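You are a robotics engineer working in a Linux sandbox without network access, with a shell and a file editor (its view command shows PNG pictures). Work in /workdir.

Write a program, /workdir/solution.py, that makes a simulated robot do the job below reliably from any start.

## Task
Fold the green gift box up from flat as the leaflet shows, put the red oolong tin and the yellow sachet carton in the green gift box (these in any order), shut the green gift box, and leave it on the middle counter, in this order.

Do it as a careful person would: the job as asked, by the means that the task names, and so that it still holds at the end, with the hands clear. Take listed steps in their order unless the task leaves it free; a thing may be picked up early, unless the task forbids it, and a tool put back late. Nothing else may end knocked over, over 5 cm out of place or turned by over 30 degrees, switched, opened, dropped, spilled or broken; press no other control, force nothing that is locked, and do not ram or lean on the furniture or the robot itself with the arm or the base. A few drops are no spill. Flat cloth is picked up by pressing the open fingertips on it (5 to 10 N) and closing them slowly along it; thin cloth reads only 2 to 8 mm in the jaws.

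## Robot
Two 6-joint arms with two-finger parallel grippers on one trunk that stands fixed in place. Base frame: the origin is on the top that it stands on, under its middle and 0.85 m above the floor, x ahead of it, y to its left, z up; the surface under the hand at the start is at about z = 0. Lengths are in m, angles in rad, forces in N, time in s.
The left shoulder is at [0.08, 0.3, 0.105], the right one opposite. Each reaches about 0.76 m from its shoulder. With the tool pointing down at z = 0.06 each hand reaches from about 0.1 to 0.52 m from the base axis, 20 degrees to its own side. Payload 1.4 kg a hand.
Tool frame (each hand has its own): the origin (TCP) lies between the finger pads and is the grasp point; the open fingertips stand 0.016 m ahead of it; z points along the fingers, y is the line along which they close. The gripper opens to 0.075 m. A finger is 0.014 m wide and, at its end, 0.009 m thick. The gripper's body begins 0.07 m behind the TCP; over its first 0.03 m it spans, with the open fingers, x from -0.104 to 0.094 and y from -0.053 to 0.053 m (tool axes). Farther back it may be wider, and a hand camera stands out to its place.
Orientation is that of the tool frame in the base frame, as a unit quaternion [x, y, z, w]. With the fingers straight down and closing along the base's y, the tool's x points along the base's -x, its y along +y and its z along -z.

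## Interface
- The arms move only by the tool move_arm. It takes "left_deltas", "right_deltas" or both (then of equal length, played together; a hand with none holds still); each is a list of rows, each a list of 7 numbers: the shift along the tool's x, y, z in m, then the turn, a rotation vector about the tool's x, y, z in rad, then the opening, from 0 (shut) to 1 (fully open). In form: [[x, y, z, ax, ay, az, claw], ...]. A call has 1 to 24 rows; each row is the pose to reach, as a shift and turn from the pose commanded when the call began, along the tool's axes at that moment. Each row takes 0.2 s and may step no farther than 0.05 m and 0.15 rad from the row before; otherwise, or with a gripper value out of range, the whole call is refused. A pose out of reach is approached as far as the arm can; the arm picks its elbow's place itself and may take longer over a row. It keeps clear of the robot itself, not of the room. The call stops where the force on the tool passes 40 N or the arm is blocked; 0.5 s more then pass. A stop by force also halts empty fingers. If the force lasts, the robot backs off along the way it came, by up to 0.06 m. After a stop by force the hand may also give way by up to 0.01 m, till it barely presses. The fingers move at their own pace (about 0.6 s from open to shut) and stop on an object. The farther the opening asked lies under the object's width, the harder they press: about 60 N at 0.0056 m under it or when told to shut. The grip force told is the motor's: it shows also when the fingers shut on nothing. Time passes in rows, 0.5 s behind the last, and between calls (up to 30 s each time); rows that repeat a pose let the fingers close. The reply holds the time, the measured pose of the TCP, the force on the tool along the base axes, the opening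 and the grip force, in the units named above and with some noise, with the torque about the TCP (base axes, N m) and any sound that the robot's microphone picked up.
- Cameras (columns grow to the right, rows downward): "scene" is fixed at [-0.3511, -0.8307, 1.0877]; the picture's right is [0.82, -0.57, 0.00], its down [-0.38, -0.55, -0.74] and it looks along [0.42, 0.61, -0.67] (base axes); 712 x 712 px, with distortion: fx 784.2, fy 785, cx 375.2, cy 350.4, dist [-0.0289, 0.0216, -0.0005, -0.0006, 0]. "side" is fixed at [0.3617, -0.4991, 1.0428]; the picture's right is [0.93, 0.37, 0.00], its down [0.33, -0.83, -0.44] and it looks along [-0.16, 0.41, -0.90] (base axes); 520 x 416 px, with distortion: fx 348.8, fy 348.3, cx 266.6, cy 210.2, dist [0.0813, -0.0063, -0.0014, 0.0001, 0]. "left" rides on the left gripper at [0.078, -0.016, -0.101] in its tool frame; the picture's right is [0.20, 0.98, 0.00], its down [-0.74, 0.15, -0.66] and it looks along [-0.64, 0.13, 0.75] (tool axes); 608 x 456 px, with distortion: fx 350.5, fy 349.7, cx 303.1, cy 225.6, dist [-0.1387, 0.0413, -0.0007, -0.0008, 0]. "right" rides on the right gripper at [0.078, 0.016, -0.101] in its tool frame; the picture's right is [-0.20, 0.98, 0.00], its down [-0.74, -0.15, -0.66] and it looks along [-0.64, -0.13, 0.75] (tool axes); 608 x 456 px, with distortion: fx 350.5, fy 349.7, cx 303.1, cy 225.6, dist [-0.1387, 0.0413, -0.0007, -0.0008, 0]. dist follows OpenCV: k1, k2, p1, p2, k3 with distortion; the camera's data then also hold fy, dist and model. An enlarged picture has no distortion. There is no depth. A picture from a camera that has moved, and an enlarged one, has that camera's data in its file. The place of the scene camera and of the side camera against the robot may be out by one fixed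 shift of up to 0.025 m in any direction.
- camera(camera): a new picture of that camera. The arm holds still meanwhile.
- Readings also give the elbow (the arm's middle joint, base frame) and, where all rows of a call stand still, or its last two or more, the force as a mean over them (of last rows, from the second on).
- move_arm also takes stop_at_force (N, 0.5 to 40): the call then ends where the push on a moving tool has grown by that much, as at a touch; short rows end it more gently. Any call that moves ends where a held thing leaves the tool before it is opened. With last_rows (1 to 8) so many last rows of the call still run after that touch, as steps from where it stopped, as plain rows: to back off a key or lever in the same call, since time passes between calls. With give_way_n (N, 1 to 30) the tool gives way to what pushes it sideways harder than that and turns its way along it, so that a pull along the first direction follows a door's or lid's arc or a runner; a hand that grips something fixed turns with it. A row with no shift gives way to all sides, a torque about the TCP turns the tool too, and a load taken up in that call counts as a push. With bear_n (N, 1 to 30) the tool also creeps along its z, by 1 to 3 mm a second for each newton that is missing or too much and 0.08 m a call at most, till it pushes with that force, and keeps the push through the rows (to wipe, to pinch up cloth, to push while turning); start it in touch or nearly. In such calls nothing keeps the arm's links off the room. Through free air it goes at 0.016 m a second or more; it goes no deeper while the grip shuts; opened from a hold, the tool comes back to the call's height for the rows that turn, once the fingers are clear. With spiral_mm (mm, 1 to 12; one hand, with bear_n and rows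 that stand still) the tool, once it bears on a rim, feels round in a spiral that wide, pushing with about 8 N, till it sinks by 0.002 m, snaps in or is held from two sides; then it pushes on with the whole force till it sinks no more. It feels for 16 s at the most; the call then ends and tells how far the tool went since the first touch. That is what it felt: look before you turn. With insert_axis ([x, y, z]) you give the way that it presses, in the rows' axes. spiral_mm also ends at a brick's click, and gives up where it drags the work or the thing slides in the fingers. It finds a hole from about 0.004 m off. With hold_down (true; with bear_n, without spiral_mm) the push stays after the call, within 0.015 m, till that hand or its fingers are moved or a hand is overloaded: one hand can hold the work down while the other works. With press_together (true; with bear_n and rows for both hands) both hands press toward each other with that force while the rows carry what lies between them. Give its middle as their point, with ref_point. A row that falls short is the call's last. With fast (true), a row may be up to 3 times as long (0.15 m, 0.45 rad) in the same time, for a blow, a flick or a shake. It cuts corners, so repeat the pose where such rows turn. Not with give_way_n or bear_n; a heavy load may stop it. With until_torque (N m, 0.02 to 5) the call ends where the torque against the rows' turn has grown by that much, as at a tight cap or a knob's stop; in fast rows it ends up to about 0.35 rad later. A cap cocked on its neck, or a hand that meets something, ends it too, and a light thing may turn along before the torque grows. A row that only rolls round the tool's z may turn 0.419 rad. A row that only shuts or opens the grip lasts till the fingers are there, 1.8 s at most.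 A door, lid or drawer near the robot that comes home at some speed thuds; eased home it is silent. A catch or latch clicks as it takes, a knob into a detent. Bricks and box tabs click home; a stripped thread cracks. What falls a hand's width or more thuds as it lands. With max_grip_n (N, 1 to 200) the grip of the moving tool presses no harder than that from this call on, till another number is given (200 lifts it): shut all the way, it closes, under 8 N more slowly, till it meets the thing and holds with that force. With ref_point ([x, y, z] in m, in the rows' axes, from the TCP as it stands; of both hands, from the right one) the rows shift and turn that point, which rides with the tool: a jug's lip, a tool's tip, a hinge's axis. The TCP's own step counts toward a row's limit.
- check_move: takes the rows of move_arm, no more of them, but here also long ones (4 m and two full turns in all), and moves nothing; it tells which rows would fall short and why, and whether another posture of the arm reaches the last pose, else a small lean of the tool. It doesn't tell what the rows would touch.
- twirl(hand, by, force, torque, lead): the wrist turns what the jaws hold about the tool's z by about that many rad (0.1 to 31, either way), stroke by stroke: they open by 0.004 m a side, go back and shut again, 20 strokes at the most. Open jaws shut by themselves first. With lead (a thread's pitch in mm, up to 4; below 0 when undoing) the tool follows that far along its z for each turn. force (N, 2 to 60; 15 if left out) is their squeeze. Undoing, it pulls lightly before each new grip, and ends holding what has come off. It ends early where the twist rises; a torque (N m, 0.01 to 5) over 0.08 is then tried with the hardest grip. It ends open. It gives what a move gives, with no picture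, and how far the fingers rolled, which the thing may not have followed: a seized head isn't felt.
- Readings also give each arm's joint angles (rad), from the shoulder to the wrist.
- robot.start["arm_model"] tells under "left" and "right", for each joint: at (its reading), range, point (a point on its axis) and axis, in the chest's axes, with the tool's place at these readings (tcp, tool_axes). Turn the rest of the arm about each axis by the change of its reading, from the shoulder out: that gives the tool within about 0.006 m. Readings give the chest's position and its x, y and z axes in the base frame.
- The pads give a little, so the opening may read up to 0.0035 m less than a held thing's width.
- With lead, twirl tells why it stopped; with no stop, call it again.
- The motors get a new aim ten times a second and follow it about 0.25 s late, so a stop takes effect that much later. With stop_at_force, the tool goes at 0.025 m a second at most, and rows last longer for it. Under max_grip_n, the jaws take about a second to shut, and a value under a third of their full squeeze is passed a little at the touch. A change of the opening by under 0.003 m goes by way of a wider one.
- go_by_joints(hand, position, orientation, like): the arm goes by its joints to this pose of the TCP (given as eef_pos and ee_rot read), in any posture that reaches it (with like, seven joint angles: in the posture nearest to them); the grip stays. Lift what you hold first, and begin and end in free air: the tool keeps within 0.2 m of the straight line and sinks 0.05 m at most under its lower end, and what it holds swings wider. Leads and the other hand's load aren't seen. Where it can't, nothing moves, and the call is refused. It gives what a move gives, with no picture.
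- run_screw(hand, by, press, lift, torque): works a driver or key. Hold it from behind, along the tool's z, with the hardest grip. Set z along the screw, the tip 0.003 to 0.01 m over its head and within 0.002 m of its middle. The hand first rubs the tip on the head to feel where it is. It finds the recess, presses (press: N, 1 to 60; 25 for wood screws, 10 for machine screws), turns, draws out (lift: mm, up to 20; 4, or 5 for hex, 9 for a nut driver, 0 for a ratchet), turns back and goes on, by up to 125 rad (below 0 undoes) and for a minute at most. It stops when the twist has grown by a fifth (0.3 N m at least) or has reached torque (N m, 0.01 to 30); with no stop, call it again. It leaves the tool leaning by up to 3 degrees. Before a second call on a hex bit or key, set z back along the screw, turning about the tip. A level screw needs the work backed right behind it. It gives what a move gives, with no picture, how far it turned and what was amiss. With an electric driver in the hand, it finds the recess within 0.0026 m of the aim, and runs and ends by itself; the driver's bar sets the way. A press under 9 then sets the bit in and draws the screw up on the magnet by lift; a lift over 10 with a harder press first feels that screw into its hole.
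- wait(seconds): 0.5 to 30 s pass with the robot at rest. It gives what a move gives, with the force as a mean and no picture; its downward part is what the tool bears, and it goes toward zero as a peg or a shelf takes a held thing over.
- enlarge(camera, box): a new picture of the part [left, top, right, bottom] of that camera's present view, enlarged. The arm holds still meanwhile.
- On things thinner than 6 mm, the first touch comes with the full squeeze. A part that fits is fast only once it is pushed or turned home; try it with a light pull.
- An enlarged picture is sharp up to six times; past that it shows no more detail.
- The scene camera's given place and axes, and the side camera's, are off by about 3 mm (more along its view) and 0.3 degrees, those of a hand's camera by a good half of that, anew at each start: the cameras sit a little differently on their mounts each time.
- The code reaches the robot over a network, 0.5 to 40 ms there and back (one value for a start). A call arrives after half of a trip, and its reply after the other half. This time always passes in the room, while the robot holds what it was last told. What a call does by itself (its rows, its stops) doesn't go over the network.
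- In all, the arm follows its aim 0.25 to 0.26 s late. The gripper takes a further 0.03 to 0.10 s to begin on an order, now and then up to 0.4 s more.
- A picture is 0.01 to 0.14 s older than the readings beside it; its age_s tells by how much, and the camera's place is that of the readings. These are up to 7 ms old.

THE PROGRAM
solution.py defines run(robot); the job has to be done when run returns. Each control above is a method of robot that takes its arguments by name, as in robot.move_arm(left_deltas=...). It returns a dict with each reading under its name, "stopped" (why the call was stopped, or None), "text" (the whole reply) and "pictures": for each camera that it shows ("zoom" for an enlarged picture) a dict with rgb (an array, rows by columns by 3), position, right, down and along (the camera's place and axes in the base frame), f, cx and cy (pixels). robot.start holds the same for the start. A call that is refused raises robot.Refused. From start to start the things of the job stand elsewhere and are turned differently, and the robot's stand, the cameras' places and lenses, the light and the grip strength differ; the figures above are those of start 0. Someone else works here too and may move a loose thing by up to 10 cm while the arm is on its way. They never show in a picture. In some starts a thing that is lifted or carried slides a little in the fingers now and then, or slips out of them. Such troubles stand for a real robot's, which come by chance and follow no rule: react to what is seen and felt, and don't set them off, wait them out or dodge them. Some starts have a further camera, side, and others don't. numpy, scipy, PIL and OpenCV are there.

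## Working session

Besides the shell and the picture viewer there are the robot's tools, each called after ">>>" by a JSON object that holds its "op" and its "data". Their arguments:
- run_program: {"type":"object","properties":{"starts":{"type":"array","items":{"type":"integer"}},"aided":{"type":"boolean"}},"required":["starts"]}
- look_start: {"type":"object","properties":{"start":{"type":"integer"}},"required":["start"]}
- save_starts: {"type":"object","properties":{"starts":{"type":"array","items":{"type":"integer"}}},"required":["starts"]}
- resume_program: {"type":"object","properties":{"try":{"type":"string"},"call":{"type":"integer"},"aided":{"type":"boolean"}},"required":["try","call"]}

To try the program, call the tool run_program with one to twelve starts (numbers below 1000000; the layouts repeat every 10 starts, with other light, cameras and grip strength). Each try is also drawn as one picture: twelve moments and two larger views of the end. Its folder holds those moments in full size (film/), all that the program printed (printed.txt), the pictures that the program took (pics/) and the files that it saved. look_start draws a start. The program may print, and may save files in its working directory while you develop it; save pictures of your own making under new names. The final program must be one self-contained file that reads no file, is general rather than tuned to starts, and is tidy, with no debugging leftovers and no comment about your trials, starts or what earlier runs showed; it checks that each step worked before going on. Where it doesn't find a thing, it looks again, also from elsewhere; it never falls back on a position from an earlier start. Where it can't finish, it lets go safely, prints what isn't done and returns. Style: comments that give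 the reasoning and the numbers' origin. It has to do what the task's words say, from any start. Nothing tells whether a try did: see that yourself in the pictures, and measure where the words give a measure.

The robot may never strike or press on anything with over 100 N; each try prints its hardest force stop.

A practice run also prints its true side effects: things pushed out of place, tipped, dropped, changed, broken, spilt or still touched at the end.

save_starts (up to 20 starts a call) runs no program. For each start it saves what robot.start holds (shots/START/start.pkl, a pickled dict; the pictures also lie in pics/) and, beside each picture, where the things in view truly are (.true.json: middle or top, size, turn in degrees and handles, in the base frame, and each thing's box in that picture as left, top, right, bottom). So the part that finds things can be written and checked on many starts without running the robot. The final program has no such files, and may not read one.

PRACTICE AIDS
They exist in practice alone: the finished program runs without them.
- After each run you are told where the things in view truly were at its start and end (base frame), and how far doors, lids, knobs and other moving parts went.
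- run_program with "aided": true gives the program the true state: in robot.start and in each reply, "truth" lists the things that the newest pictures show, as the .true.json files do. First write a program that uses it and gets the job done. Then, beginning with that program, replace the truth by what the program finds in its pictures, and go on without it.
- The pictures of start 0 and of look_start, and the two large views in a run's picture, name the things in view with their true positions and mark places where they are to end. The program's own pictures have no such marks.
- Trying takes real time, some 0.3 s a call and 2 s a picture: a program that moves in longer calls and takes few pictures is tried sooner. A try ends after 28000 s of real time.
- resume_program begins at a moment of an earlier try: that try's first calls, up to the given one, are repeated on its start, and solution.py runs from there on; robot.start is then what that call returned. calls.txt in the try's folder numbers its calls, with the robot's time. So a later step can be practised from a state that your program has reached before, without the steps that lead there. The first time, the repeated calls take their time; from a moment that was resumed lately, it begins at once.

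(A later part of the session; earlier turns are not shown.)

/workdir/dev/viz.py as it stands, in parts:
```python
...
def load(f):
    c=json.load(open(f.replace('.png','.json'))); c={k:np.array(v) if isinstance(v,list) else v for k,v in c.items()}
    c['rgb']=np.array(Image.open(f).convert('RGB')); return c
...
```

```bash
cd /workdir; cat dev/wrap.py; cat dev/moved.py; cat dev/lg.sh; ls runs | tail -45
```

```text
# ======================================================================= DEV WRAPPER (not in the final program)
import glob as _glob, json as _json, pickle as _pickle, time as _time, traceback as _tb, os as _os, sys as _sys
np.set_printoptions(precision=1, suppress=True, linewidth=220)
TRUE = {'front wall': 'front', 'back wall': 'back', 'lid': 'lid', 'tuck flap': 'tuck'}
for _s, _k in (('left', 'L'), ('right', 'R')):
    TRUE.update({_s + ' ' + a: b + _k for a, b in (('front ear', 'front ear'), ('back ear', 'back ear'), ('lid wing', 'wing'), ('outer wall', 'outer'), ('wall top', 'top'), ('inner wall', 'inner'))})
CHEAT = False; STOP_AT = None; MAX_TROUBLES = 4; MAX_TIME = 1900; PROBE = False
class Halt(Exception): pass
def short(n): return n.replace('front ear', 'fe').replace('back ear', 'be').replace('outer', 'o').replace('inner', 'i').replace('wing', 'w').replace('top', 't').replace('front', 'F').replace('back', 'B')
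class Spy:
    def __init__(s, robot):
        s.r = robot; s.start = robot.start; s.Refused = robot.Refused; s.n = 0; s.truth = {}; s.fresh = {}; s.t = robot.start.get('time_s', 0)
        s.f = open('log.txt', 'w'); s.take(robot.start)
    def log(s, *a): print('%4d %6.1f' % (s.n, s.t), *a, file=s.f, flush=True)
    def take(s, r):
        for t in r.get('truth') or []: s.truth[t['name']] = t; s.fresh[t['name']] = s.n
        s.t = r.get('time_s', s.t)
    def __getattr__(s, tool):
        def f(**k):
            who = '<'.join(x.name for x in _tb.extract_stack(limit=12)[::-1] if x.name not in ('f', 'call', 'send', 'move_together', 'move', 'follow', '<listcomp>', 'work', 'run', 'step', '<module>', 'wrapped', '_run_code', '_run_module_as_main', 'main'))[:60]
            s.n += 1
            try: r = getattr(s.r, tool)(**k)
            except s.Refused as e: s.log(tool, who, 'REFUSED', e); raise
            s.take(r)
            if tool in ('camera', 'enlarge'):
                for p in r['pictures'].values(): p['call'] = s.n
                return r
            hs = [h for h in HANDS if h + '_deltas' in k] or ([k['hand']] if 'hand' in k else [])
            extra = [l for l in r['text'].split('\n') if not re.match(r'(left_|right_|time_s|chest|done|truth)', l) and l.strip() and 'joints allow' not in l and 'head pan' not in l]
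            if 'would meet' in r['text']:
                P = [balls(h, inverse(h, pose(np.array(r[h + '_eef_pos']) * 1e3, Rotation.from_quat(r[h + '_ee_rot']).as_matrix()))[0], r[h + '_gripper_width'] * 1e3)[0] for h in HANDS]
                D = norm(P[0][:, None] - P[1][None], axis=2) - RADII[:, None] - RADII; a, b = np.unravel_index(D.argmin(), D.shape)
                s.log('MEET', a - IN_HAND, b - IN_HAND, '%.0f' % D.min(), r['left_joint angles'], r['right_joint angles'])
            s.log(tool[:4], who, *['%s%d F%s w%.1f g%.0f' % (h[0], len(k.get(h + '_deltas', ())), np.round(r[h + '_wrist_force']).astype(int), r[h + '_gripper_width'] * 1e3, r[h + '_finger_force']) for h in hs], ' | '.join(extra)[:230], s.delta())
            return r
        return f
    def delta(s):
        b, a = s.state()
        if b is None: return ''
        b0, a0 = s.__dict__.setdefault('seen', (b.copy(), dict(a))); out = []
        if norm(b[:2] - b0[:2]) > 3 or abs(b[2] - b0[2]) > 2 or abs(b[3] - b0[3]) > 1.5: out.append('box%d,%d,%d' % tuple(b[:3]) + ('^%d' % b[3] if b[3] else '')); b0[:] = b
        for n in a:
            if abs(a[n] - a0.get(n, 0)) > 2.5: out.append('%s%.0f' % (short(n), a[n])); a0[n] = a[n]
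        return '{' + ' '.join(out) + '}' if out else ''
    def state(s):
        b = s.truth.get('green gift box')
        return (None if b is None else np.array([b['centre'][0] * 1e3, b['centre'][1] * 1e3, wrap(b['yaw'] + 90), b['tilt']])), {v: s.truth['green gift box ' + k]['now'] for k, v in TRUE.items() if 'green gift box ' + k in s.truth}
_view_init = View.__init__
def _init(self, picture, source, tint, robot_balls, mount=None):
    _view_init(self, picture, source, tint, robot_balls, mount)
    self.raw = dict(picture={k: v for k, v in picture.items() if k != 'rgb'}, jpg=cv2.imencode('.png', picture['rgb'][..., ::-1], [cv2.IMWRITE_PNG_COMPRESSION, 1])[1], source=source, tint=tint, robot_balls=robot_balls, mount=mount)
View.__init__ = _init
SPY = None
def _record(name):
    inner = getattr(World, name)
    def wrapped(self, views, *a, **k):
        before = _pickle.dumps(self.__dict__); c0 = _time.process_time()
        out = inner(self, views, *a, **k); cpu = _time.process_time() - c0
        vs = views if isinstance(views, list) else [views]; tb, ta = SPY.state()
        with open('lk_%d_%s.pkl' % (SPY.n, name[-4:]), 'ab') as f: _pickle.dump(dict(n=SPY.n, name=name, before=before, after=self.__dict__, views=[v.raw for v in vs], a=a, k=k, truth=dict(SPY.truth), fresh=dict(SPY.fresh), out=out), f)
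        if name in ('update', 'find_blank', 'calibrate'):
            e = self.angles; txt = '%s[%s] fit %.2f n%d box %s' % (name[:6].upper(), ''.join(v.source[:2] for v in vs), self.agreement, 0, self.state[[0, 1, 5]])
            if tb is not None: txt += ' err %s' % (self.state[[0, 1, 5]] - tb[:3]) + (' TILT%d' % tb[3] if tb[3] else '')
            txt += ' ' + ' '.join('%s %.0f%s' % (short(n), e[n], '' if abs(e[n] - ta.get(n, e[n])) < 3 else '(%.0f%s)' % (ta[n], '!' * int(abs(e[n] - ta[n]) > 8))) for n in CREASES if abs(e[n]) > 3 or abs(ta.get(n, 0)) > 3)
            SPY.log(txt, 'cpu%.1f' % cpu)
            if CHEAT and name == 'update' and tb is not None:
                self.expect(flat(*tb[:3]), ta); self.covariance[:22], self.covariance[:, :22] = 0, 0; self.covariance[:22, :22] = np.eye(22); self.agreement = 1
        elif name == 'find_item':
            t = SPY.truth.get({'tin': 'red oolong tin', 'carton': 'yellow sachet carton'}[a[0]])
            SPY.log('ITEM', a[0], ''.join(v.source[:2] for v in vs), None if out is None else (out[:3, 3], round(bearing(out[:3, 0]) % 180)), t and ('true', np.array(t['centre']) * 1e3, t['yaw'] % 180, t['tilt']))
        else: SPY.log('LEAFLET', self.leaflet, [(t['centre'][0] * 1e3 - 96.5, t['centre'][1] * 1e3) for n, t in SPY.truth.items() if 'leaflet' in n])
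        return out
    setattr(World, name, wrapped)
for _n in ('update', 'find_blank', 'calibrate', 'find_item', 'find_leaflet'): _record(_n)
_gb = World.green_beyond
def _gb2(self, views, angles):
    out = _gb(self, views, angles); SPY.log('BEYOND', [_gb(self, [v], angles).round() for v in views]); return out
World.green_beyond = _gb2
class DevJob(Job):
    troubles = 0; hist = ()
    def checkpoint(s):
        s.wait(.5); r = s.reply
        d = {k: v for k, v in s.__dict__.items() if k not in ('robot', 'reply', 'wide', 'world', 'arms')}
        _pickle.dump(dict(job=d, world=s.world.__dict__, arms={h: a.__dict__ for h, a in s.arms.items()}, wide={k: v.raw for k, v in s.wide.items()}, n=SPY.n, truth=SPY.truth), open('ck_%d.pkl' % SPY.n, 'wb'))
        with open('ck.txt', 'a') as f: print(SPY.n, r['time_s'], *r['left_eef_pos'], *r['right_eef_pos'], file=f)
    def next_step(s):
        step = Job.next_step(s)
        label = step and ' '.join([step[0].__name__, *map(str, step[1:])])
        s.checkpoint()
        SPY.log('======', label, 'cpu %.0f' % _time.process_time()); s.hist += ('%s@%d' % (label and short(label).replace(' ', ''), SPY.n),)
        if SPY.t > MAX_TIME or STOP_AT and label and re.match(STOP_AT, label): raise Halt(label)
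        return step
    def recover(s):
        SPY.log('TROUBLE', _sys.exc_info()[1], '>'.join('%s:%d' % (x.name, x.lineno) for x in _tb.extract_tb(_sys.exc_info()[2])[1:]))
        s.troubles += 1; s.hist += ('!',)
        if s.troubles > MAX_TROUBLES: raise Halt('too many troubles')
        Job.recover(s)
def unraw(raw):
    return View({**raw['picture'], 'rgb': np.ascontiguousarray(cv2.imdecode(raw['jpg'], 1)[..., ::-1])}, raw['source'], raw['tint'], raw['robot_balls'], raw['mount'])
def restore(spy):
    r = spy.start; key = np.r_[r['time_s'] / 300, r['left_eef_pos'], r['right_eef_pos']]; best = []
    for f in _glob.glob('/workdir/runs/*/ck.txt'):
        for row in np.loadtxt(f, ndmin=2): best.append((round(norm(np.r_[row[1] / 300, row[2:]] - key), 4), f, int(row[0])))
    miss, f, n = min(best); print('resumed', f[14:-7], n, 'miss', miss)
    c = _pickle.load(open(f[:-4] + '_%d.pkl' % n, 'rb')); j = DevJob.__new__(DevJob); j.__dict__.update(c['job']); j.robot, j.reply = spy, r
    j.world = World(); j.world.__dict__.update(c['world']); j.arms = {h: Arm(None, None) for h in HANDS}
    for h in HANDS: j.arms[h].__dict__.update(c['arms'][h])
    j.wide = {k: unraw(v) for k, v in c['wide'].items()}; spy.n = c['n']; spy.truth = {**c['truth'], **spy.truth}; j.troubles = 0; j.hist = ()
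    for k, v in Bench_defaults().items(): j.__dict__.setdefault(k, v)
    return j
def Bench_defaults(): return {'clicked': True, 'wary': 0, 'rolled': None, 'tries': collections.Counter()}
def first(job): pass
def run(robot):
    global SPY
    SPY = Spy(robot); job = None
    try:
        if robot.start['time_s'] > 0: job = restore(SPY); first(job)
        else: job = DevJob(SPY); job.get_bearings()
        job.work()
    except Trouble as e:
        print('Giving up:', e); SPY.log('GIVEUP', e, '>'.join('%s:%d' % (x.name, x.lineno) for x in _tb.extract_tb(e.__traceback__))); job.let_go()
    except Halt as e: print('halt', e)
    except Exception as e: print('CRASH', repr(e), [(f.name, f.lineno) for f in _tb.extract_tb(e.__traceback__)][-5:]); SPY.log(_tb.format_exc())
    SPY.log('END', job and job.missing()); print(len(job.hist), 'steps; last', *job.hist[-3:], 'missing', len(job.missing()), 'cpu %.0f' % _time.process_time(), 'MB', __import__('resource').getrusage(0).ru_maxrss // 1024)
NOSIDE = False
_spy_init = Spy.__init__
def _spy_init2(s, robot):
    _spy_init(s, robot)
    if NOSIDE: s.start = {**s.start, 'pictures': {k: v for k, v in s.start['pictures'].items() if k != 'side'}}
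Spy.__init__ = _spy_init2
import sys,glob,pickle,numpy as np
for d in sorted(sum([glob.glob('/workdir/runs/%s*'%a) for a in sys.argv[1:]],[])):
    fs=sorted(glob.glob(d+'/ck_*.pkl')+glob.glob(d+'/lk_*_rate.pkl')+glob.glob(d+'/lk_*_flet.pkl'),key=lambda f:int(f.split('k_')[-1].split('_')[0].split('.')[0]))
    last={}; out=[]
    for f in fs:
        try: c=pickle.load(open(f,'rb'))
        except Exception as e: continue
        for k,t in c['truth'].items():
            if k.startswith('green gift box') or 'centre' not in t: continue
            p=np.r_[np.array(t['centre'][:2])*1e3,t.get('yaw',0)]
            if k in last and np.hypot(*(p-last[k])[:2])>6 and not (('tin' in k or 'carton' in k) and (abs(p[1])>385 or t['centre'][2]>.0105)): out.append('%s@%d %s->%s'%(k.split()[-1],c['n'],last[k].round().astype(int).tolist(),p.round().astype(int).tolist()))
            if k not in last or np.hypot(*(p-last[k])[:2])>6: last[k]=p
    print(d.split('/')[-1],*out)
#!/bin/bash
# lg.sh RUN_START from to [width]
awk -v a=$2 -v b=$3 '$1>=a && $1<=b' /workdir/runs/$1*/log.txt | grep -v "wait<checkpoint" | sed -E 's/(\| )?head pan, tilt: \[[^]]*\]//; s/ +/ /g; s/\[ /[/g; s/ cpu[0-9.]+$//; s/ move / /; s/stops so far: [0-9]+, the hardest at [0-9]+ N( \|)?//; s/; the commanded pose is now the measured one//; s/\(the readings are from after the stop\)//; s/take_route<//; s/ n0 / /; s/UPDATE/U/; s/travel<way_is_free<face/face/' | cut -c1-${4:-200}
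083_start9
084_start0
084_start1
084_start3
084_start9
085_start100
085_start101
085_start102
085_start103
085_start104
085_start105
085_start106
085_start107
085_start108
085_start109
086_start110
086_start111
086_start112
086_start113
086_start114
086_start115
086_start116
086_start117
086_start118
086_start119
087_start120
087_start121
087_start122
087_start123
087_start124
087_start125
087_start126
087_start127
087_start128
087_start129
089_start130
089_start131
089_start132
089_start133
089_start134
089_start135
089_start136
089_start137
089_start138
089_start139
```

```bash
cd /workdir; cat dev/off.py; cat dev/dryrun.py; python3 dev/moved.py 087 089 2>&1 | grep -i -v tissue | head -50
```

```text
# offline helpers for the new program
import sys,glob,pickle,json,time,os
for _f in sorted(glob.glob('/workdir/src/*.py')): exec(compile(open(_f).read(),_f,'exec'))
np.set_printoptions(precision=1,suppress=True,linewidth=200)
TRUE={'front wall':'front','back wall':'back','lid':'lid','tuck flap':'tuck'}
for _s,_k in (('left','L'),('right','R')): TRUE.update({_s+' '+a:b+_k for a,b in (('front ear','front ear'),('back ear','back ear'),('lid wing','wing'),('outer wall','outer'),('wall top','top'),('inner wall','inner'))})
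def from_truth(th):
    b=th['green gift box']; return np.array([b['centre'][0]*1e3,b['centre'][1]*1e3,b['yaw']+90]),{v:th['green gift box '+k]['now'] for k,v in TRUE.items() if 'green gift box '+k in th}
def rd(r,h): return pose(np.array(r[h+'_eef_pos'])*1e3,Rotation.from_quat(r[h+'_ee_rot']).as_matrix())
def shot(s):
    r=pickle.load(open('/workdir/shots/%d/start.pkl'%s,'rb')); th={}
    for f in sorted(glob.glob('/workdir/shots/%d/pics/*.true.json'%s)):
        j=json.load(open(f)); j=j if isinstance(j,list) else j.get('things',j)
        for t in j: th[t['name']]=t
    return r,th
def unraw(raw):
    return View({**raw['picture'], 'rgb': np.ascontiguousarray(cv2.imdecode(raw['jpg'], 1)[..., ::-1])}, raw['source'], raw['tint'], raw['robot_balls'], raw['mount'])
def looks(run,n,kind='date'):
    f=open('/workdir/runs/%s/lk_%d_%s.pkl'%(run,n,kind),'rb'); out=[]
    while True:
        try: out.append(pickle.load(f))
        except EOFError: return out
def world_of(d):
    W=World(); W.__dict__.update(pickle.loads(d) if isinstance(d,bytes) else pickle.loads(pickle.dumps(d))); return W
def short(n): return n.replace('front ear', 'fe').replace('back ear', 'be').replace('outer', 'o').replace('inner', 'i').replace('wing', 'w').replace('top', 't').replace('front', 'F').replace('back', 'B')
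def wrong(W,L,lim=5):
    b,a=from_truth(L['truth']); e=W.angles
    for k in 'LR':
        if 'top'+k in a and 'inner'+k in a: a['inner'+k]+=a.pop('top'+k); e['inner'+k]+=e['top'+k]
    return {short(n):(round(e[n]),round(a[n])) for n in a if abs(e[n]-a[n])>lim}
def paint(W,v):
    im=(255*(v.rgb/255)**.6).astype(np.uint8).copy(); im[v.hidden>.5]=im[v.hidden>.5]*[.7,.7,1]
    poses=fold(W.angles,W.box); fr=stacked(poses)
    for p in v.pixels(carry(fr[RIM_PANEL],RIM_POINT)):
        if abs(p).max()<3000: cv2.circle(im,tuple(map(int,p)),1,(255,0,255),-1)
    i,L,n=W.edges(v,poses)
    for p in v.pixels(carry(fr[i],L)): cv2.circle(im,tuple(map(int,p)),2,(255,0,0),-1)
    return im
def sheet(ims,cols=3,w=600,out='/tmp/m.png'):
    ims=[cv2.resize(i,(w,int(w*i.shape[0]/i.shape[1])),interpolation=cv2.INTER_AREA) for i in ims]; h=max(i.shape[0] for i in ims)
    S=np.zeros((h*-(-len(ims)//cols),w*min(cols,len(ims)),3),np.uint8)
    for j,i in enumerate(ims): S[j//cols*h:j//cols*h+i.shape[0],j%cols*w:j%cols*w+w]=i if i.ndim==3 else i[...,None]
    cv2.imwrite(out,S[...,::-1])
import sys
exec(open('/workdir/dev/off.py').read())
class Fake:
    class Refused(Exception): pass
    def __init__(s,start):
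        s.start=start; s.r={k:v for k,v in start.items() if k!='pictures'}; s.T={h:rd(start,h) for h in HANDS}; s.t=0; s.n=0; s.job=None
    def rep(s):
        s.n+=1
        for h in HANDS:
            s.r[h+'_eef_pos']=s.T[h][:3,3]/1e3; s.r[h+'_ee_rot']=Rotation.from_matrix(s.T[h][:3,:3]).as_quat()
        s.r['stopped']=None; s.r['text']='heard: click'; return dict(s.r)
    def move_arm(s,**k):
        for h in HANDS:
            rows=k.get(h+'_deltas')
            if rows:
                rows=np.array(rows); assert len(rows)<=24
                prev=np.eye(4)
                for r in rows:
                    T=pose(r[:3]*1e3,spin(np.degrees(r[3:6]))); d,a=gap(prev,T); assert d<=50 and a<=8.59,(d,a); prev=T
                s.T[h]=s.T[h]@prev; n=len(rows)
                w=rows[-1,6]*75
                if w<1: w=s.job.shutw(h)
                s.r[h+'_gripper_width']=w/1e3
        s.t+=.2*n+.5
        return s.rep()
    def wait(s,seconds): s.t+=seconds; return s.rep()
    def go_by_joints(s,**k): return s.rep()
World.green_beyond=lambda s,v,a: np.array([0,2000.])
class Dry(Job):
    def shutw(s,h):
        import inspect as I
        fs=[f for f in I.stack(0)]; names=[f.function for f in fs]
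        if 'pick' in names and 'travel' not in names: return ITEMS[[f for f in fs if f.function=='pick'][0].frame.f_locals['name']][1]
        if s.arms[h].load: return ITEMS[s.arms[h].load][1]
        if (s.holder and s.holder[0]==h and isinstance(s.holder[1],str)) or 'raise_side' in names: return 2
        return 0
    def view(s,*a,**k): s.pics+=1; return None
    def look(s,hands=(),ranges=(),earlier=()):
        s.pics+=len(hands)+2; s.world.covariance[:22,:22]=np.eye(22); s.world.agreement=1; s.world.expect(angles=s.world.locked); return []
    def locate(s,name,hand=None): return s.world.items[name]
    def count_in(s,name,hand):
        spots = apply(s.box(), grid((-20, 0, 20), (-40, -20, 0, 20, 40), [20])); s.face(hand, spots.mean(0), spots, lambda rays: rays.any(1).sum()); s.packed.append(name); s.park(hand); return True
    def feel(s,poses): s.move_together({h:[T] for h,T in poses.items()}); return {h:0 for h in poses}
    def command(s,hand,T,force):
        import inspect as I
        q,m=s.posture(hand,T); rdq=q-offsets(hand,s.world.calibration(hand),q)
        trav=any(f.function=='travel' for f in I.stack(0))
        s.rec.append((hand,q,m,trav,rdq))
        Job.command(s,hand,T,force)
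        return forward(hand,rdq)
    def send(s,rows,options):
        for h in rows:
            rec=[r for r in s.rec if r[0]==h]
            g=s.gaps(h,[r[1] for r in rec],rows[h][-1][1] if not s.arms[h].load else 55); tr=rec[0][3]
            for k,v in g.items():
                if len(rows)==2 and k in('other arm','other hand'): continue
                if tr: key=('T',h[0],k if k in('other arm','other hand','robot','leaflet','tin','carton','counter') else 'box'); val=v.min()
                elif k in NAMES or k=='counter': key=('W',h[0],k); val=v[:,IN_FINGERS:IN_HAND+8].min()
                else: key=('W',h[0],k); val=v.min()
                s.worst[key]=min(s.worst.get(key,99),val)
            for r in rec:
                mm=np.degrees(np.minimum(r[4]-LOW,HIGH-r[4])); j=int(np.argmin(mm)); key=('J',h[0],'j%d'%(j+1)); s.worst[key]=min(s.worst.get(key,99),mm[j])
                if r[2]<0: s.worst[('J',h[0],'margin')]=min(s.worst.get(('J',h[0],'margin'),0),np.degrees(r[2]))
        s.rec=[]
        Job.send(s,rows,options)
def dry(n,verbose=True,lim=8):
    r,th=shot(n); f=Fake(r); j=Dry(f); f.job=j; j.rec=[]; j.worst={}; j.pics=0; W=j.world
    b,_=from_truth(th); W.expect(flat(*b))
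    L=([v for k,v in th.items() if 'leaflet' in k]+[dict(centre=[.5,.14])])[0]; W.leaflet=(L['centre'][0]*1e3-96.5,L['centre'][1]*1e3-210,L['centre'][1]*1e3+210)
    for k,nm in (('tin','red oolong tin'),('carton','yellow sachet carton')): W.items[k]=pose(np.array(th[nm]['centre'])*1e3,turn(Z,th[nm]['yaw']))
    def bear():
        for hand in HANDS:
            T=j.tool(hand); j.move(hand, pose([min(0, 250 - T[0, 3]), 0, 0]) @ T, step=35)
        for hand in HANDS:
            used=[]
            for u, v in [(200, 0), (150, 100), (0, -150), (150, -100), (0, 150), (-60, 0)]:
                points = apply(W.box, RIM_POINT[::3])
                used.append(j.face(hand, apply(W.box, [u, v, 0]), points, lambda rays: min(rays.any(1).sum(), 60), used, room=50))
            if verbose: print('   ',hand,np.degrees(used).round().astype(int).tolist())
            j.park(hand)
    step=(bear,); cnt=0
    while step and cnt<45:
        cnt+=1; t0,n0,c0,p0=f.t,f.n,time.process_time(),j.pics; j.worst={}; err=''
        try: step[0](*step[1:])
        except Trouble as e:
            import traceback; tb=traceback.extract_tb(e.__traceback__); err=' TROUBLE '+str(e)+' '+'>'.join('%s:%d'%(x.name,x.lineno) for x in tb[1:])
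        bad=' '.join('%s%s:%s=%.0f'%(k[0],k[1],k[2].replace(' ','_'),v) for k,v in sorted(j.worst.items()) if v<(lim if k[0]!='J' else 4))
        if verbose or err or bad: print(n,step[0].__name__,*step[1:],'| %ds %dc %dp cpu%.1f'%(f.t-t0,f.n-n0,j.pics-p0,time.process_time()-c0),W.state[[0,1,5]].round().astype(int).tolist(),bad,err)
        if err: break
        step=j.next_step()
    print(n,'total',int(f.t),'s',f.n,'calls',j.pics,'pics')
    return j
if __name__=='__main__':
    for n in sys.argv[1:]: dry(int(n),len(sys.argv)<3)
087_start122
087_start123
087_start124
087_start125 carton@60 [250, -222, -67]->[311, -267, -71]
089_start132
089_start133
089_start134 leaflet@40 [502, 128, -90]->[457, 93, -77] leaflet@82 [457, 93, -77]->[481, 70, -83] leaflet@152 [481, 70, -83]->[489, 71, -86]
089_start135
089_start138 leaflet@33 [451, 119, -91]->[443, 111, -87]
089_start139
```

```bash
cd /workdir; dev/lg.sh 089_start134 0 45 220; echo; dev/lg.sh 087_start128 0 42 220
```

```text
 0 0.0 FIND_B[sc] fit 0.95 box [90.2 97.9 -1.6] err [-17.8 -10.1 0.4]
 0 0.0 LEAFLET (412, np.float64(84.34), np.float64(327.65999999999997)) [(405.5, 128.0)]
 1 3.6 get_bearings l5 F[2 1 1] w75.0 g0 
 2 5.2 get_bearings r5 F[3 2 1] w74.9 g0 
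 3 10.9 face<get_bearings l24 F[0 0 3] w75.0 g0 
 4 11.8 face<get_bearings l2 F[-1 0 2] w75.0 g0 
 5 11.8 CALIBR[le] fit 0.83 box [98.3 103.3 -1.6] err [-9.7 -4.7 0.4]
 6 17.9 face<get_bearings l24 F[2 1 0] w75.0 g0 
 7 21.1 face<get_bearings l13 F[3 0 2] w75.0 g0 
 8 21.1 CALIBR[le] fit 0.79 box [99.2 107.2 -1.7] err [-8.8 -0.8 0.3]
 9 27.2 face<get_bearings l24 F[-2 4 -3] w75.0 g0 
 10 31.6 face<get_bearings l19 F[0 4 -2] w75.0 g0 
 11 31.6 CALIBR[le] fit 0.79 box [99.3 107.4 -1.7] err [-8.7 -0.6 0.3]
 12 35.2 face<get_bearings l12 F[0 -3 3] w75.0 g0 
 13 35.2 CALIBR[le] fit 0.82 box [99. 107. -1.7] err [-9. -1. 0.3]
 14 41.6 face<get_bearings l24 F[0 -1 0] w75.0 g0 
 15 45.2 face<get_bearings l15 F[-1 4 -1] w75.0 g0 
 16 45.2 CALIBR[le] fit 0.68 box [99. 107. -1.7] err [-9. -1. 0.3]
 17 48.5 face<get_bearings l10 F[-4 2 -2] w75.0 g0 
 18 48.5 CALIBR[le] fit 0.91 box [98.7 107.3 -1.7] err [-9.3 -0.7 0.3]
 19 51.1 face<get_bearings l6 F[4 0 0] w75.0 g0 
 20 51.1 CALIBR[le] fit 0.82 box [98.5 107.2 -1.6] err [-9.5 -0.8 0.4]
 21 55.4 travel<park<get_bearings l16 F[-4 0 -3] w75.0 g0 
 22 58.7 face<get_bearings r12 F[0 -1 1] w74.9 g0 
 23 58.7 CALIBR[ri] fit 0.86 box [100.1 106.3 -1.7] err [-7.9 -1.7 0.3]
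 24 60.8 face<get_bearings r4 F[-3 -5 -2] w74.9 g0 
 25 60.8 CALIBR[ri] fit 0.84 box [100.1 105.6 -1.7] err [-7.9 -2.4 0.3]
 26 65.8 face<get_bearings r18 F[2 4 1] w74.9 g0 
 27 65.8 CALIBR[ri] fit 0.79 box [98.4 106.8 -1.7] err [-9.6 -1.2 0.3]
 28 68.9 face<get_bearings r8 F[-3 -2 0] w74.9 g0 
 29 68.9 CALIBR[ri] fit 0.94 box [98.9 106.3 -1.7] err [-9.1 -1.7 0.3]
 30 74.4 face<get_bearings r20 F[1 -5 -3] w74.9 g0 
 31 74.4 CALIBR[ri] fit 0.76 box [98.4 106.1 -1.6] err [-9.6 -1.9 0.4]
 32 81.3 face<get_bearings r24 F[1 7 2] w74.9 g0 
 33 81.3 CALIBR[ri] fit 0.68 box [98.4 106.1 -1.6] err [-9.6 -1.9 0.4]
 34 81.3 U[sc] fit 0.92 box [98.4 104.2 -1.6] err [-9.6 -3.8 0.4]
 35 84.7 face<get_bearings r9 F[3 2 2] w74.9 g0 
 36 84.7 CALIBR[ri] fit 0.92 box [98.8 105.4 -1.6] err [-9.2 -2.6 0.4]
 37 90.6 travel<park<get_bearings r24 F[7 0 2] w74.9 g0 
 38 91.8 travel<park<get_bearings r3 F[7 0 2] w74.9 g0 
 39 91.8 U[sc] fit 0.70 box [98.5 104.1 -1.7] err [-9.5 -3.9 0.3]
 40 91.8 LEAFLET (400, np.float64(-98.0), np.float64(324.0)) [(360.5, 93.0)]
 40 91.8 ITEM tin sc (array([224.2, 338.1, 8.5]), 118) ('true', array([233., 341., 9.]), 123.0, 0)
 40 91.8 ITEM carton sc (array([249.7, -112.4, 8.5]), 48) ('true', array([248., -98., 9.]), 55.0, 0)
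 41 96.5 ====== set_aside carton cpu 19
 42 96.5 ITEM carton sc (array([249.2, -110.8, 8.5]), 52) ('true', array([248., -98., 9.]), 55.0, 0)
 43 99.5 travel<pick<set_aside r9 F[3 3 1] w74.9 g0 
 45 99.5 ITEM carton risc (array([239.5, -98.5, 8.5]), 54) ('true', array([248., -98., 9.]), 55.0, 0)

 0 0.0 FIND_B[scsi] fit 0.93 box [76. 139.4 9.6] err [12. -10.6 -0.4]
 0 0.0 LEAFLET (384, np.float64(64.0), np.float64(318.90000000000003)) [(354.5, 119.0)]
 1 3.8 get_bearings l2 F[2 2 1] w75.1 g0 
 2 5.2 get_bearings r4 F[3 -1 2] w74.9 g0 
 3 8.6 face<get_bearings l13 F[2 1 3] w75.1 g0 
 4 8.6 CALIBR[le] fit 0.84 box [72.8 147. 9.7] err [8.8 -3. -0.3]
 5 13.1 face<get_bearings l16 F[-4 4 -2] w75.1 g0 
 6 13.1 CALIBR[le] fit 0.74 box [72.4 149.1 9.6] err [8.4 -0.9 -0.4]
 7 19.0 face<get_bearings l23 F[1 -1 0] w75.1 g0 
 8 19.0 CALIBR[le] fit 0.84 box [72.8 148.3 9.6] err [8.8 -1.7 -0.4]
 9 23.7 face<get_bearings l16 F[0 0 1] w75.1 g0 
 10 23.7 CALIBR[le] fit 0.91 box [72.5 148.7 9.6] err [8.5 -1.3 -0.4]
 11 30.3 face<get_bearings l24 F[2 -2 1] w75.1 g0 
 12 33.0 face<get_bearings l11 F[2 -2 2] w75.1 g0 
 13 33.0 CALIBR[le] fit 0.90 box [72.3 149. 9.6] err [8.3 -1. -0.4]
 14 36.4 face<get_bearings l11 F[0 6 -2] w75.1 g0 
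 15 36.4 CALIBR[le] fit 0.83 box [72.1 149.2 9.6] err [8.1 -0.8 -0.4]
 16 40.8 travel<park<get_bearings l17 F[5 1 1] w75.1 g0 
 17 45.9 face<get_bearings r21 F[-4 -6 -3] w74.9 g0 
 18 45.9 CALIBR[ri] fit 0.91 box [70.4 149.2 9.6] err [6.4 -0.8 -0.4]
 19 47.8 face<get_bearings r4 F[-3 -7 -3] w74.9 g0 
 20 47.8 CALIBR[ri] fit 0.92 box [70.6 151. 9.6] err [6.6 1. -0.4]
 21 51.0 face<get_bearings r10 F[1 3 2] w74.9 g0 
 22 51.0 CALIBR[ri] fit 0.92 box [69.1 150.4 9.6] err [5.1 0.4 -0.4]
 23 53.7 face<get_bearings r7 F[0 1 2] w74.9 g0 
 24 53.7 CALIBR[ri] fit 0.91 box [68.9 150. 9.6] err [4.9 0. -0.4]
 25 56.4 face<get_bearings r8 F[0 -7 -3] w74.9 g0 
 26 56.4 CALIBR[ri] fit 0.75 box [69.6 149. 9.6] err [5.6 -1. -0.4]
 27 60.0 face<get_bearings r12 F[1 5 1] w74.9 g0 
 28 60.0 CALIBR[ri] fit 0.86 box [69.8 149.2 9.6] err [5.8 -0.8 -0.4]
 29 66.0 travel<park<get_bearings r24 F[6 1 2] w74.9 g0 
 30 68.1 travel<park<get_bearings r8 F[6 -2 2] w74.9 g0 
 32 68.1 U[scsi] fit 0.77 box [69.7 148.7 9.6] err [5.7 -1.3 -0.4] tuck -25(-0!)
 34 68.1 LEAFLET (364, np.float64(-104.0), np.float64(316.3800000000001)) [(326.5, 100.0)]
 34 68.1 ITEM tin scsi (array([266.1, 398.6, 8.5]), 12) ('true', array([260., 398., 9.]), 19.0, 0)
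 34 68.1 ITEM carton scsi (array([244.8, -176.7, 8.5]), 88) ('true', array([242., -176., 9.]), 88.0, 0)
 35 73.5 ====== set_aside carton cpu 17
 37 73.5 ITEM carton scsi (array([244.3, -176.7, 8.5]), 86) ('true', array([242., -176., 9.]), 88.0, 0)
 38 78.3 travel<pick<set_aside r17 F[3 2 1] w74.9 g0 
 41 78.3 ITEM carton riscsi (array([242. , -176.9, 8.5]), 88) ('true', array([242., -176., 9.]), 88.0, 0)
 42 80.8 pick<set_aside r4 F[1 1 3] w74.9 g0 
```

```bash
cd /workdir; cat src/b_arm.py
```

```text
# ---------------------------------------------------------------------------------- the arms
# Link lengths and ranges are those of robot.start["arm_model"], with the right arm's sense of turning.

FOOT = {'left': np.array([60., 300, 105]), 'right': np.array([60., -300, 105])}
UPPER_ARM, FOREARM, ELBOW_BEND, WRIST = 264., 252.3, .2403, 74.
HAND = np.array([43.9, 0, 166.4])
LOW = np.array([-2.58, -1.5359, .0349, -1.5359, -1.5359, -2.0595])
HIGH = np.array([2.58, 2.0595, 3.0543, 1.5359, 1.5359, 2.0595])
TIP = np.array([0, 0, 16.])

# How far each joint trails its command by friction (rad), and how far it gives way beyond that
# (rad per N m): from the joint readings in free air and while pressing on the counter.
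SLACK = np.radians([.35, .2, .35, 1.35, .52, .48])
GIVE = 1 / np.array([200, 400, 280, 14, 15, 10.])

# What is calibrated for an arm, as (expected value, spread): six joint offsets, the sag of joints
# 2 to 5 in degrees per N m, shift and tilt of its foot, shift and turn of its camera.
ARM_GUESS = np.array([0, 0, .7, 0, 0, 0] + [.07, .05, .7, .7] + [0, 0, 0, -.1, -.6] + [-1.4, .6, -1.3, 0, 0, 0])
ARM_SPREAD = np.array([1, 1, 1, 3, 3, 3] + [.05, .05, .3, .3] + [12, 6, 4, .3, .5] + [1.5, 1.5, 1.5, .2, .2, .2])


def swivel(axis, angle):
    """Rotation matrices about a coordinate axis (0, 1, 2), for an angle or an array of them, in rad."""
    R = np.zeros(np.shape(angle) + (3, 3))
    i, j = (axis + 1) % 3, (axis + 2) % 3
    R[..., axis, axis], R[..., j, i], R[..., i, j] = 1, np.sin(angle), -np.sin(angle)
    R[..., i, i] = R[..., j, j] = np.cos(angle)
    return R


def links(hand, q):
    """Shoulder, elbow, wrist and hand joint, and the frames of the foot, the wrist and the tool."""
    q = np.asarray(q).T
    base = swivel(2, q[0])
    shoulder = FOOT[hand] + 20 * base[..., 0]
    elbow = shoulder + UPPER_ARM * (base @ swivel(1, q[1]))[..., 2]
    wrist = elbow + FOREARM * (base @ swivel(1, q[1] + q[2] - ELBOW_BEND))[..., 2]
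    pitched = base @ swivel(1, q[1] + q[2] + q[3])
    return shoulder, elbow, wrist, wrist + WRIST * pitched[..., 2], base, pitched, pitched @ swivel(0, q[4]) @ swivel(2, q[5])


def forward(hand, q):
    *_, knuckle, _, _, R = links(hand, q)
    return pose(knuckle + R @ HAND, R)


def inverse(hand, T):
    """Joint angles for a tool pose, and how far (rad) they are from the nearest limit."""
    R = T[:3, :3]
    knuckle = T[:3, 3] - R @ HAND - FOOT[hand]
    base = np.arctan2(knuckle[1], knuckle[0])
    M = swivel(2, -base) @ R
    pitch = np.arctan2(M[0, 2], M[2, 2]) % (2 * np.pi)
    r, z = np.hypot(*knuckle[:2]) - 20 - WRIST * np.sin(pitch), knuckle[2] - WRIST * np.cos(pitch)
    stretch = (r * r + z * z - UPPER_ARM ** 2 - FOREARM ** 2) / (2 * UPPER_ARM * FOREARM)
    bend = np.arccos(np.clip(stretch, -1, 1))
    lean = np.arctan2(r, z) - np.arctan2(FOREARM * np.sin(bend), UPPER_ARM + FOREARM * np.cos(bend))
    q = np.array([base, lean, bend + ELBOW_BEND, pitch - lean - bend - ELBOW_BEND,
                  -np.arcsin(np.clip(M[1, 2], -1, 1)), np.arctan2(M[1, 0], M[1, 1])])
    return q, min(np.min(q - LOW), np.min(HIGH - q), (.97 - stretch) * 4)


def torques(hand, q, force=NIL):
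    """Joint torques (N m) of the links' own weight, and those that exert a force with the fingertips."""
    shoulder, elbow, wrist, knuckle, base, pitched, R = links(hand, q)
    axes = np.array([Z, base[:, 1], base[:, 1], base[:, 1], pitched[:, 0], R[:, 2]])
    joints = np.array([FOOT[hand], shoulder, elbow, wrist, knuckle, knuckle])
    centres = np.array([(shoulder + elbow) / 2, (elbow + wrist) / 2, (wrist + knuckle) / 2, knuckle, knuckle + 70 * R[:, 2]])
    carried = np.triu(np.ones((6, 6)))[:, 1:] * [1.2, 1., .5, .4, .8] * 9.81    # rough link masses in kg
    moment = carried @ centres - carried.sum(1)[:, None] * joints
    weight = moment[:, 0] * axes[:, 1] - moment[:, 1] * axes[:, 0]
    return weight / 1e3, np.sum(axes * ((knuckle + R @ (HAND + TIP) - joints) @ np.cross(np.eye(3), force)), 1) / 1e3


def flex(calibration):
    return np.radians(np.r_[0, calibration[6:10], 0])


def offsets(hand, calibration, q):
    """True joint angles less those read."""
    return np.radians(calibration[:6]) + flex(calibration) * torques(hand, q)[0]


def footing(hand, calibration):
    return pose(calibration[10:13]) @ about(FOOT[hand], [*calibration[13:15], 0])


def true_tool(hand, calibration, q):
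    return footing(hand, calibration) @ forward(hand, q + offsets(hand, calibration, q))


def aimed(azimuth, tilt, camera, side=1):
    """Tool orientation: upright with its camera towards one azimuth, then tilted so that the fingers
    point towards another. side = -1 mirrors it."""
    x = heading(side * camera)
    return turn(np.cross(heading(side * azimuth), Z), tilt) @ np.c_[x, np.cross(-Z, x), -Z]


def at(point, R, anchor=TIP):
    """The tool pose that brings a point of the tool (the middle of the fingertips) to this point."""
    return pose(np.asarray(point, float) - R @ anchor, R)


def _hand_balls():
    """Balls (x, y, z, radius) that fill a finger, a blade that widens away from the camera, and the hand."""
    finger = [(x, r, 16 - behind, r + 1)
              for behind, r, width, count in ((4, 4, 3, 2), (13, 4, 8, 2), (24, 4.5, 19, 3), (37, 7, 30, 3),
                                              (52, 9, 45, 4), (68, 11, 77, 5))
              for x in np.linspace(-width, 7 - r, count)]
    palm = [(x, y, -79, 15) for x in np.linspace(-90, -4, 5) for y in (-35, -12, 12, 35)]
    palm += [(-44, 0, -112, 34), (-44, 0, -140, 34), (80, 0, -114, 30), (15, 0, -115, 16), (42, 0, -115, 16)]
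    return np.array(finger, float), np.array(palm, float)


FINGER, PALM = _hand_balls()
RADII = np.r_[FINGER[:, 3], FINGER[:, 3], PALM[:, 3], 35, 44, 62, [38] * 4, [48] * 2, [38] * 5, [48] * 2]
IN_FINGERS, IN_HAND = 2 * len(FINGER), 2 * len(FINGER) + len(PALM)
POST = np.array([[16., 0, 60], [-116, 0, 400]])    # the rod of the robot's head, between the arms


def fingers(width):
    one = FINGER[:, :3] + [0, width / 2, 0]
    return np.r_[one, one * [1, -1, 1]]


def balls(hand, q, width):
    """Middles of the balls that stand for hand and arm (see RADII), for each row of joint angles."""
    q = np.atleast_2d(q)
    shoulder, elbow, wrist, knuckle, base, pitched, R = links(hand, q)
    shares = np.linspace(.2, 1, 5)
    forearm = base @ swivel(1, q[:, 1] + q[:, 2])
    crank = elbow + forearm @ [-60, 0, 35]    # the forearm is cranked 60 mm off the elbow
    arm = [knuckle, knuckle - 62 * pitched[..., 0], wrist + forearm @ [14, 0, 4]]
    arm += [wrist + f * (crank - wrist) for f in shares] + [elbow] + [elbow + f * (shoulder - elbow) for f in shares]
    arm += [0 * shoulder + FOOT[hand] - z * Z for z in (35, 70)]
    own = np.r_[fingers(width), PALM[:, :3]] + HAND
    return np.concatenate([knuckle[:, None] + own @ np.swapaxes(R, 1, 2), np.stack(arm, 1)], 1)
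```

```bash
cd /workdir; for d in runs/08[5679]_*; do echo -n "${d:5} "; grep LEAFLET $d/log.txt | sed -E 's/np.float64//g; s/.*LEAFLET//; s/\.[0-9]+//g; s/[()]//g' | tr '\n' '|'; echo; done; echo; for d in runs/089_*; do echo -n "${d:5} min fits: "; grep -E "UPDATE" $d/log.txt | sed -E 's/^ *([0-9]+) .*UPDATE\[([a-z]+)\] fit ([0-9.]+).*/\3:\2@\1/' | sort -n | head -7 | tr '\n' ' '; echo; done
```

```text
085_start100  424, -44, 372 [404, 184]| 408, -38, 384 [404, 184]|
085_start101  392, 35, 306 []| 400, -116, 306 [405, 108]|
085_start102  392, -92, 284 [401, 100]| 400, -122, 300 [401, 100]|
085_start103  416, -80, 306 [401, 119]| 416, -104, 318 [401, 119]|
085_start104  396, -38, 316 [405, 128]| 400, -92, 326 [405, 128]|
085_start105  388, -62, 306 [405, 92]| 408, -128, 300 [405, 92]|
085_start106  400, -18, 382 []| 404, -8, 399 [400, 217]|
085_start107  396, -38, 372 []| 400, -32, 390 [399, 193]|
085_start108  376, 71, 324 [354, 119]| 364, -98, 318 [328, 101]|
085_start109  316, -56, 181 [407, 117]| 416, -110, 312 [407, 117]|
086_start110  396, -32, 366 [404, 184]| 400, -38, 384 [404, 184]|
086_start111  408, 58, 320 []| 400, -115, 306 [405, 108]|
086_start112  396, 82, 313 [401, 100]| 404, -116, 302 [402, 99]|
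086_start113  392, -14, 324 [401, 119]| 404, -104, 318 [401, 119]|
086_start114  420, 70, 330 [405, 128]| 412, -92, 330 [405, 128]|
086_start115  None [405, 92]| 404, -128, 294 [405, 92]|
086_start116  384, 10, 412 []| 400, -8, 405 [400, 217]|
086_start117  408, -44, 330 []| 404, -32, 387 [399, 193]|
086_start118  360, 83, 304 [354, 119]| 360, -104, 318 [330, 99]|
086_start119  436, 83, 316 [407, 117]| 420, -110, 313 [407, 117]|
087_start120  392, -20, 354 [404, 184]| 400, -38, 386 [404, 184]|
087_start121  432, 172, 318 []| 416, -116, 306 [405, 108]|
087_start122  408, -74, 312 [401, 100]| 400, -122, 296 [401, 100]|
087_start123  408, -80, 300 [401, 119]| 416, -98, 319 [401, 119]|
087_start124  404, 76, 336 [405, 128]| 404, -92, 330 [405, 128]|
087_start125  None [405, 92]| 412, -134, 283 [405, 92]|
087_start126  396, -2, 334 []| 404, -8, 396 [400, 217]|
087_start127  392, -8, 378 []| 400, -32, 390 [399, 193]|
087_start128  384, 64, 318 [354, 119]| 364, -104, 316 [326, 100]|
087_start129  412, 64, 330 [407, 117]| 412, -104, 318 [407, 117]|
089_start130  388, 112, 378 [404, 184]| 404, -32, 388 [404, 184]|
089_start131  None []| 412, -194, 216 [407, 23]|
089_start132  None [401, 100]| 404, -122, 300 [401, 100]|
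089_start133  396, 95, 328 [401, 119]| 408, -98, 321 [401, 119]|
089_start134  412, 84, 327 [405, 128]| 400, -98, 324 [360, 93]|
089_start135  None [405, 92]| 408, -134, 288 [405, 92]|
089_start136  None []| 404, -2, 408 [400, 217]|
089_start137  None []| 412, -32, 396 [399, 193]|
089_start138  368, 70, 330 [354, 119]| 360, -104, 319 [346, 111]|
089_start139  428, 84, 327 [407, 117]| 412, -110, 312 [407, 117]|

089_start130 min fits: 0.57:sc@540 0.57:sc@544 0.67:scri@100 0.71:scle@138 0.73:sc@97 0.74:scle@124 0.74:scle@63 
089_start131 min fits: 0.68:scle@138 0.72:scri@132 0.76:scle@152 0.78:sc@173 0.80:scle@89 0.80:scri@114 0.80:scri@69 
089_start132 min fits: 0.72:scri@111 0.75:sc@108 0.75:scle@149 0.79:scle@103 0.80:sc@35 0.81:scle@57 0.81:scle@63 
089_start133 min fits: 0.71:scle@60 0.72:scle@54 0.72:scri@109 0.74:scle@148 0.76:sc@32 0.76:scle@101 0.77:sc@106 
089_start134 min fits: 0.70:sc@39 0.70:scri@192 0.70:scri@65 0.72:scle@71 0.73:sc@189 0.77:scle@230 0.78:scle@184 
089_start135 min fits: 0.69:scle@146 0.71:scri@107 0.73:sc@30 0.73:scle@53 0.77:sc@104 0.81:scri@65 0.82:scle@271 
089_start136 min fits: 0.00:sc@525 0.00:sc@531 0.23:sc@526 0.29:sc@532 0.70:scri@117 0.73:scle@156 0.75:sc@114 
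089_start137 min fits: 0.75:sc@8 0.85:sc@36 0.86:scleri@131 0.86:scleri@163 0.86:scleri@194 0.86:scleri@225 0.87:scleri@99 
089_start138 min fits: 0.07:scri@517 0.09:scri@516 0.12:scri@572 0.12:scri@619 0.12:scri@664 0.14:sc@476 0.14:scleri@507 
089_start139 min fits: 0.46:sc@628 0.47:sc@622 0.50:sc@627 0.54:sc@621 0.64:scri@468 0.67:scri@475 0.68:scri@479 
```

```bash
cd /workdir; ls runs/089_start131 | grep -v -E "^(ck|lk)_" ; ls runs/089_start131/film; python3 - <<'P'
import pickle,glob
d='/workdir/runs/089_start131'
fs=sorted(glob.glob(d+'/lk_*.pkl'),key=lambda f:int(f.split('k_')[-1].split('_')[0]))[:24]
for f in fs:
    c=pickle.load(open(f,'rb'))
    print(f[-16:],[(t['centre'],t['yaw'],c['fresh'][k]) for k,t in c['truth'].items() if 'leaflet' in k])
P
dev/lg.sh 089_start131 0 40 160
```

```text
calls.txt
ck.txt
film
film.png
log.txt
pics
printed.txt
solution.py
00_0s.png
01_48s.png
02_83s.png
03_112s.png
04_165s.png
05_237s.png
06_333s.png
07_471s.png
08_650s.png
09_768s.png
10_898s.png
11_1015s.png
31/lk_0_flet.pkl []
31/lk_0_lank.pkl []
31/lk_4_rate.pkl [([0.504, 0.023, 0.133], -90.0, 4)]
31/lk_6_rate.pkl [([0.504, 0.023, 0.133], -90.0, 6)]
31/lk_8_rate.pkl [([0.504, 0.023, 0.133], -90.0, 6)]
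1/lk_10_rate.pkl [([0.504, 0.023, 0.133], -90.0, 6)]
1/lk_12_rate.pkl [([0.504, 0.023, 0.133], -90.0, 6)]
1/lk_15_rate.pkl [([0.504, 0.023, 0.133], -90.0, 6)]
1/lk_17_rate.pkl [([0.504, 0.023, 0.133], -90.0, 17)]
1/lk_20_rate.pkl [([0.504, 0.023, 0.133], -90.0, 17)]
1/lk_22_rate.pkl [([0.504, 0.023, 0.133], -90.0, 17)]
1/lk_25_rate.pkl [([0.504, 0.023, 0.133], -90.0, 17)]
1/lk_27_rate.pkl [([0.504, 0.023, 0.133], -90.0, 17)]
1/lk_29_rate.pkl [([0.504, 0.023, 0.133], -90.0, 29)]
1/lk_31_rate.pkl [([0.504, 0.023, 0.133], -90.0, 29)]
1/lk_33_date.pkl [([0.504, 0.023, 0.133], -90.0, 33)]
1/lk_34_item.pkl [([0.504, 0.023, 0.133], -90.0, 34)]
1/lk_34_flet.pkl [([0.504, 0.023, 0.133], -90.0, 34)]
1/lk_36_item.pkl [([0.504, 0.023, 0.133], -90.0, 36)]
1/lk_40_item.pkl [([0.504, 0.023, 0.133], -90.0, 36)]
1/lk_50_item.pkl [([0.504, 0.023, 0.133], -90.0, 36)]
1/lk_56_date.pkl [([0.504, 0.023, 0.133], -90.0, 56)]
1/lk_63_date.pkl [([0.504, 0.023, 0.133], -90.0, 63)]
1/lk_69_date.pkl [([0.504, 0.023, 0.133], -90.0, 69)]
 0 0.0 FIND_B[sc] fit 0.95 box [161.1 62. -32. ] err [14.1 17. 0. ]
 0 0.0 LEAFLET None []
 1 3.0 get_bearings l1 F[4 1 1] w74.8 g0 
 2 4.7 get_bearings r5 F[4 -1 2] w75.3 g0 
 3 9.8 face<get_bearings l22 F[-6 3 -1] w74.8 g0 
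 4 9.8 CALIBR[le] fit 0.77 box [158.2 49.9 -32.1] err [11.2 4.9 -0.1]
 5 13.0 face<get_bearings l10 F[1 -1 3] w74.8 g0 
 6 13.0 CALIBR[le] fit 0.80 box [156.2 47.5 -32.1] err [9.2 2.5 -0.1]
 7 16.4 face<get_bearings l11 F[-1 5 -2] w74.8 g0 
 8 16.4 CALIBR[le] fit 0.77 box [156.9 46.6 -32.1] err [9.9 1.6 -0.1]
 9 22.5 face<get_bearings l24 F[-2 7 -4] w74.8 g0 
 10 22.5 CALIBR[le] fit 0.80 box [156.3 46.4 -32.1] err [9.3 1.4 -0.1]
 11 26.2 face<get_bearings l12 F[0 -3 2] w74.8 g0 
 12 26.2 CALIBR[le] fit 0.68 box [156.3 46.4 -32.1] err [9.3 1.4 -0.1]
 13 33.3 face<get_bearings l24 F[2 -3 0] w74.8 g0 
 14 36.3 face<get_bearings l12 F[2 -2 2] w74.8 g0 
 15 36.3 CALIBR[le] fit 0.76 box [155.5 46.6 -32.1] err [8.5 1.6 -0.1]
 16 39.0 face<get_bearings l7 F[-4 2 -2] w74.8 g0 
 17 39.0 CALIBR[le] fit 0.94 box [155.7 46.6 -32.1] err [8.7 1.6 -0.1]
 18 43.9 travel<park<get_bearings l19 F[-7 0 -2] w74.8 g0 
 19 47.5 face<get_bearings r13 F[4 1 3] w75.3 g0 
 20 47.5 CALIBR[ri] fit 0.91 box [149.9 45. -32.1] err [2.9 0. -0.1]
 21 50.0 face<get_bearings r6 F[-1 -5 -3] w75.3 g0 
 22 50.0 CALIBR[ri] fit 0.94 box [149.6 43.8 -32.1] err [2.6 -1.2 -0.1]
 23 56.1 face<get_bearings r24 F[1 4 2] w75.3 g0 
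 24 58.2 face<get_bearings r8 F[1 4 2] w75.3 g0 
 25 58.2 CALIBR[ri] fit 0.73 box [149.1 44.1 -32.1] err [2.1 -0.9 -0.1]
 26 60.9 face<get_bearings r8 F[-3 0 -1] w75.3 g0 
 27 60.9 CALIBR[ri] fit 0.94 box [149.1 43.6 -32.1] err [2.1 -1.4 -0.1]
 28 64.2 face<get_bearings r9 F[-4 -4 -1] w75.3 g0 
 29 64.2 CALIBR[ri] fit 0.76 box [149.1 44. -32.1] err [2.1 -1. -0.1]
 30 67.3 face<get_bearings r8 F[1 7 1] w75.3 g0 
 31 67.3 CALIBR[ri] fit 0.82 box [149.2 44.2 -32.1] err [2.2 -0.8 -0.1]
 32 71.7 travel<park<get_bearings r17 F[6 -1 1] w75.3 g0 
 33 71.7 U[sc] fit 0.90 box [147.9 41.7 -32.1] err [0.9 -3.3 -0.1]
 34 71.7 LEAFLET (412, np.float64(-194.0), np.float64(216.0)) [(407.5, 23.0)]
 34 71.7 ITEM tin sc (array([184. , 398.1, 8.5]), 10) ('true', array([187., 395., 9.]), 8.0, 0)
 34 71.7 ITEM carton sc (array([317. , -239.9, 8.5]), 150) ('true', array([318., -242., 9.]), 147.0, 0)
 35 76.1 ====== set_aside carton cpu 18
 36 76.1 ITEM carton sc (array([318. , -243. , 8.5]), 148) ('true', array([318., -242., 9.]), 147.0, 0)
 37 77.6 travel<park<pick<set_aside l2 F[4 0 0] w74.8 g0 
 38 79.6 travel<pick<set_aside r6 F[5 0 1] w75.3 g0 
 40 79.6 ITEM carton risc (array([320.4, -241.8, 8.5]), 146) ('true', array([318., -242., 9.]), 147.0, 0)
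```

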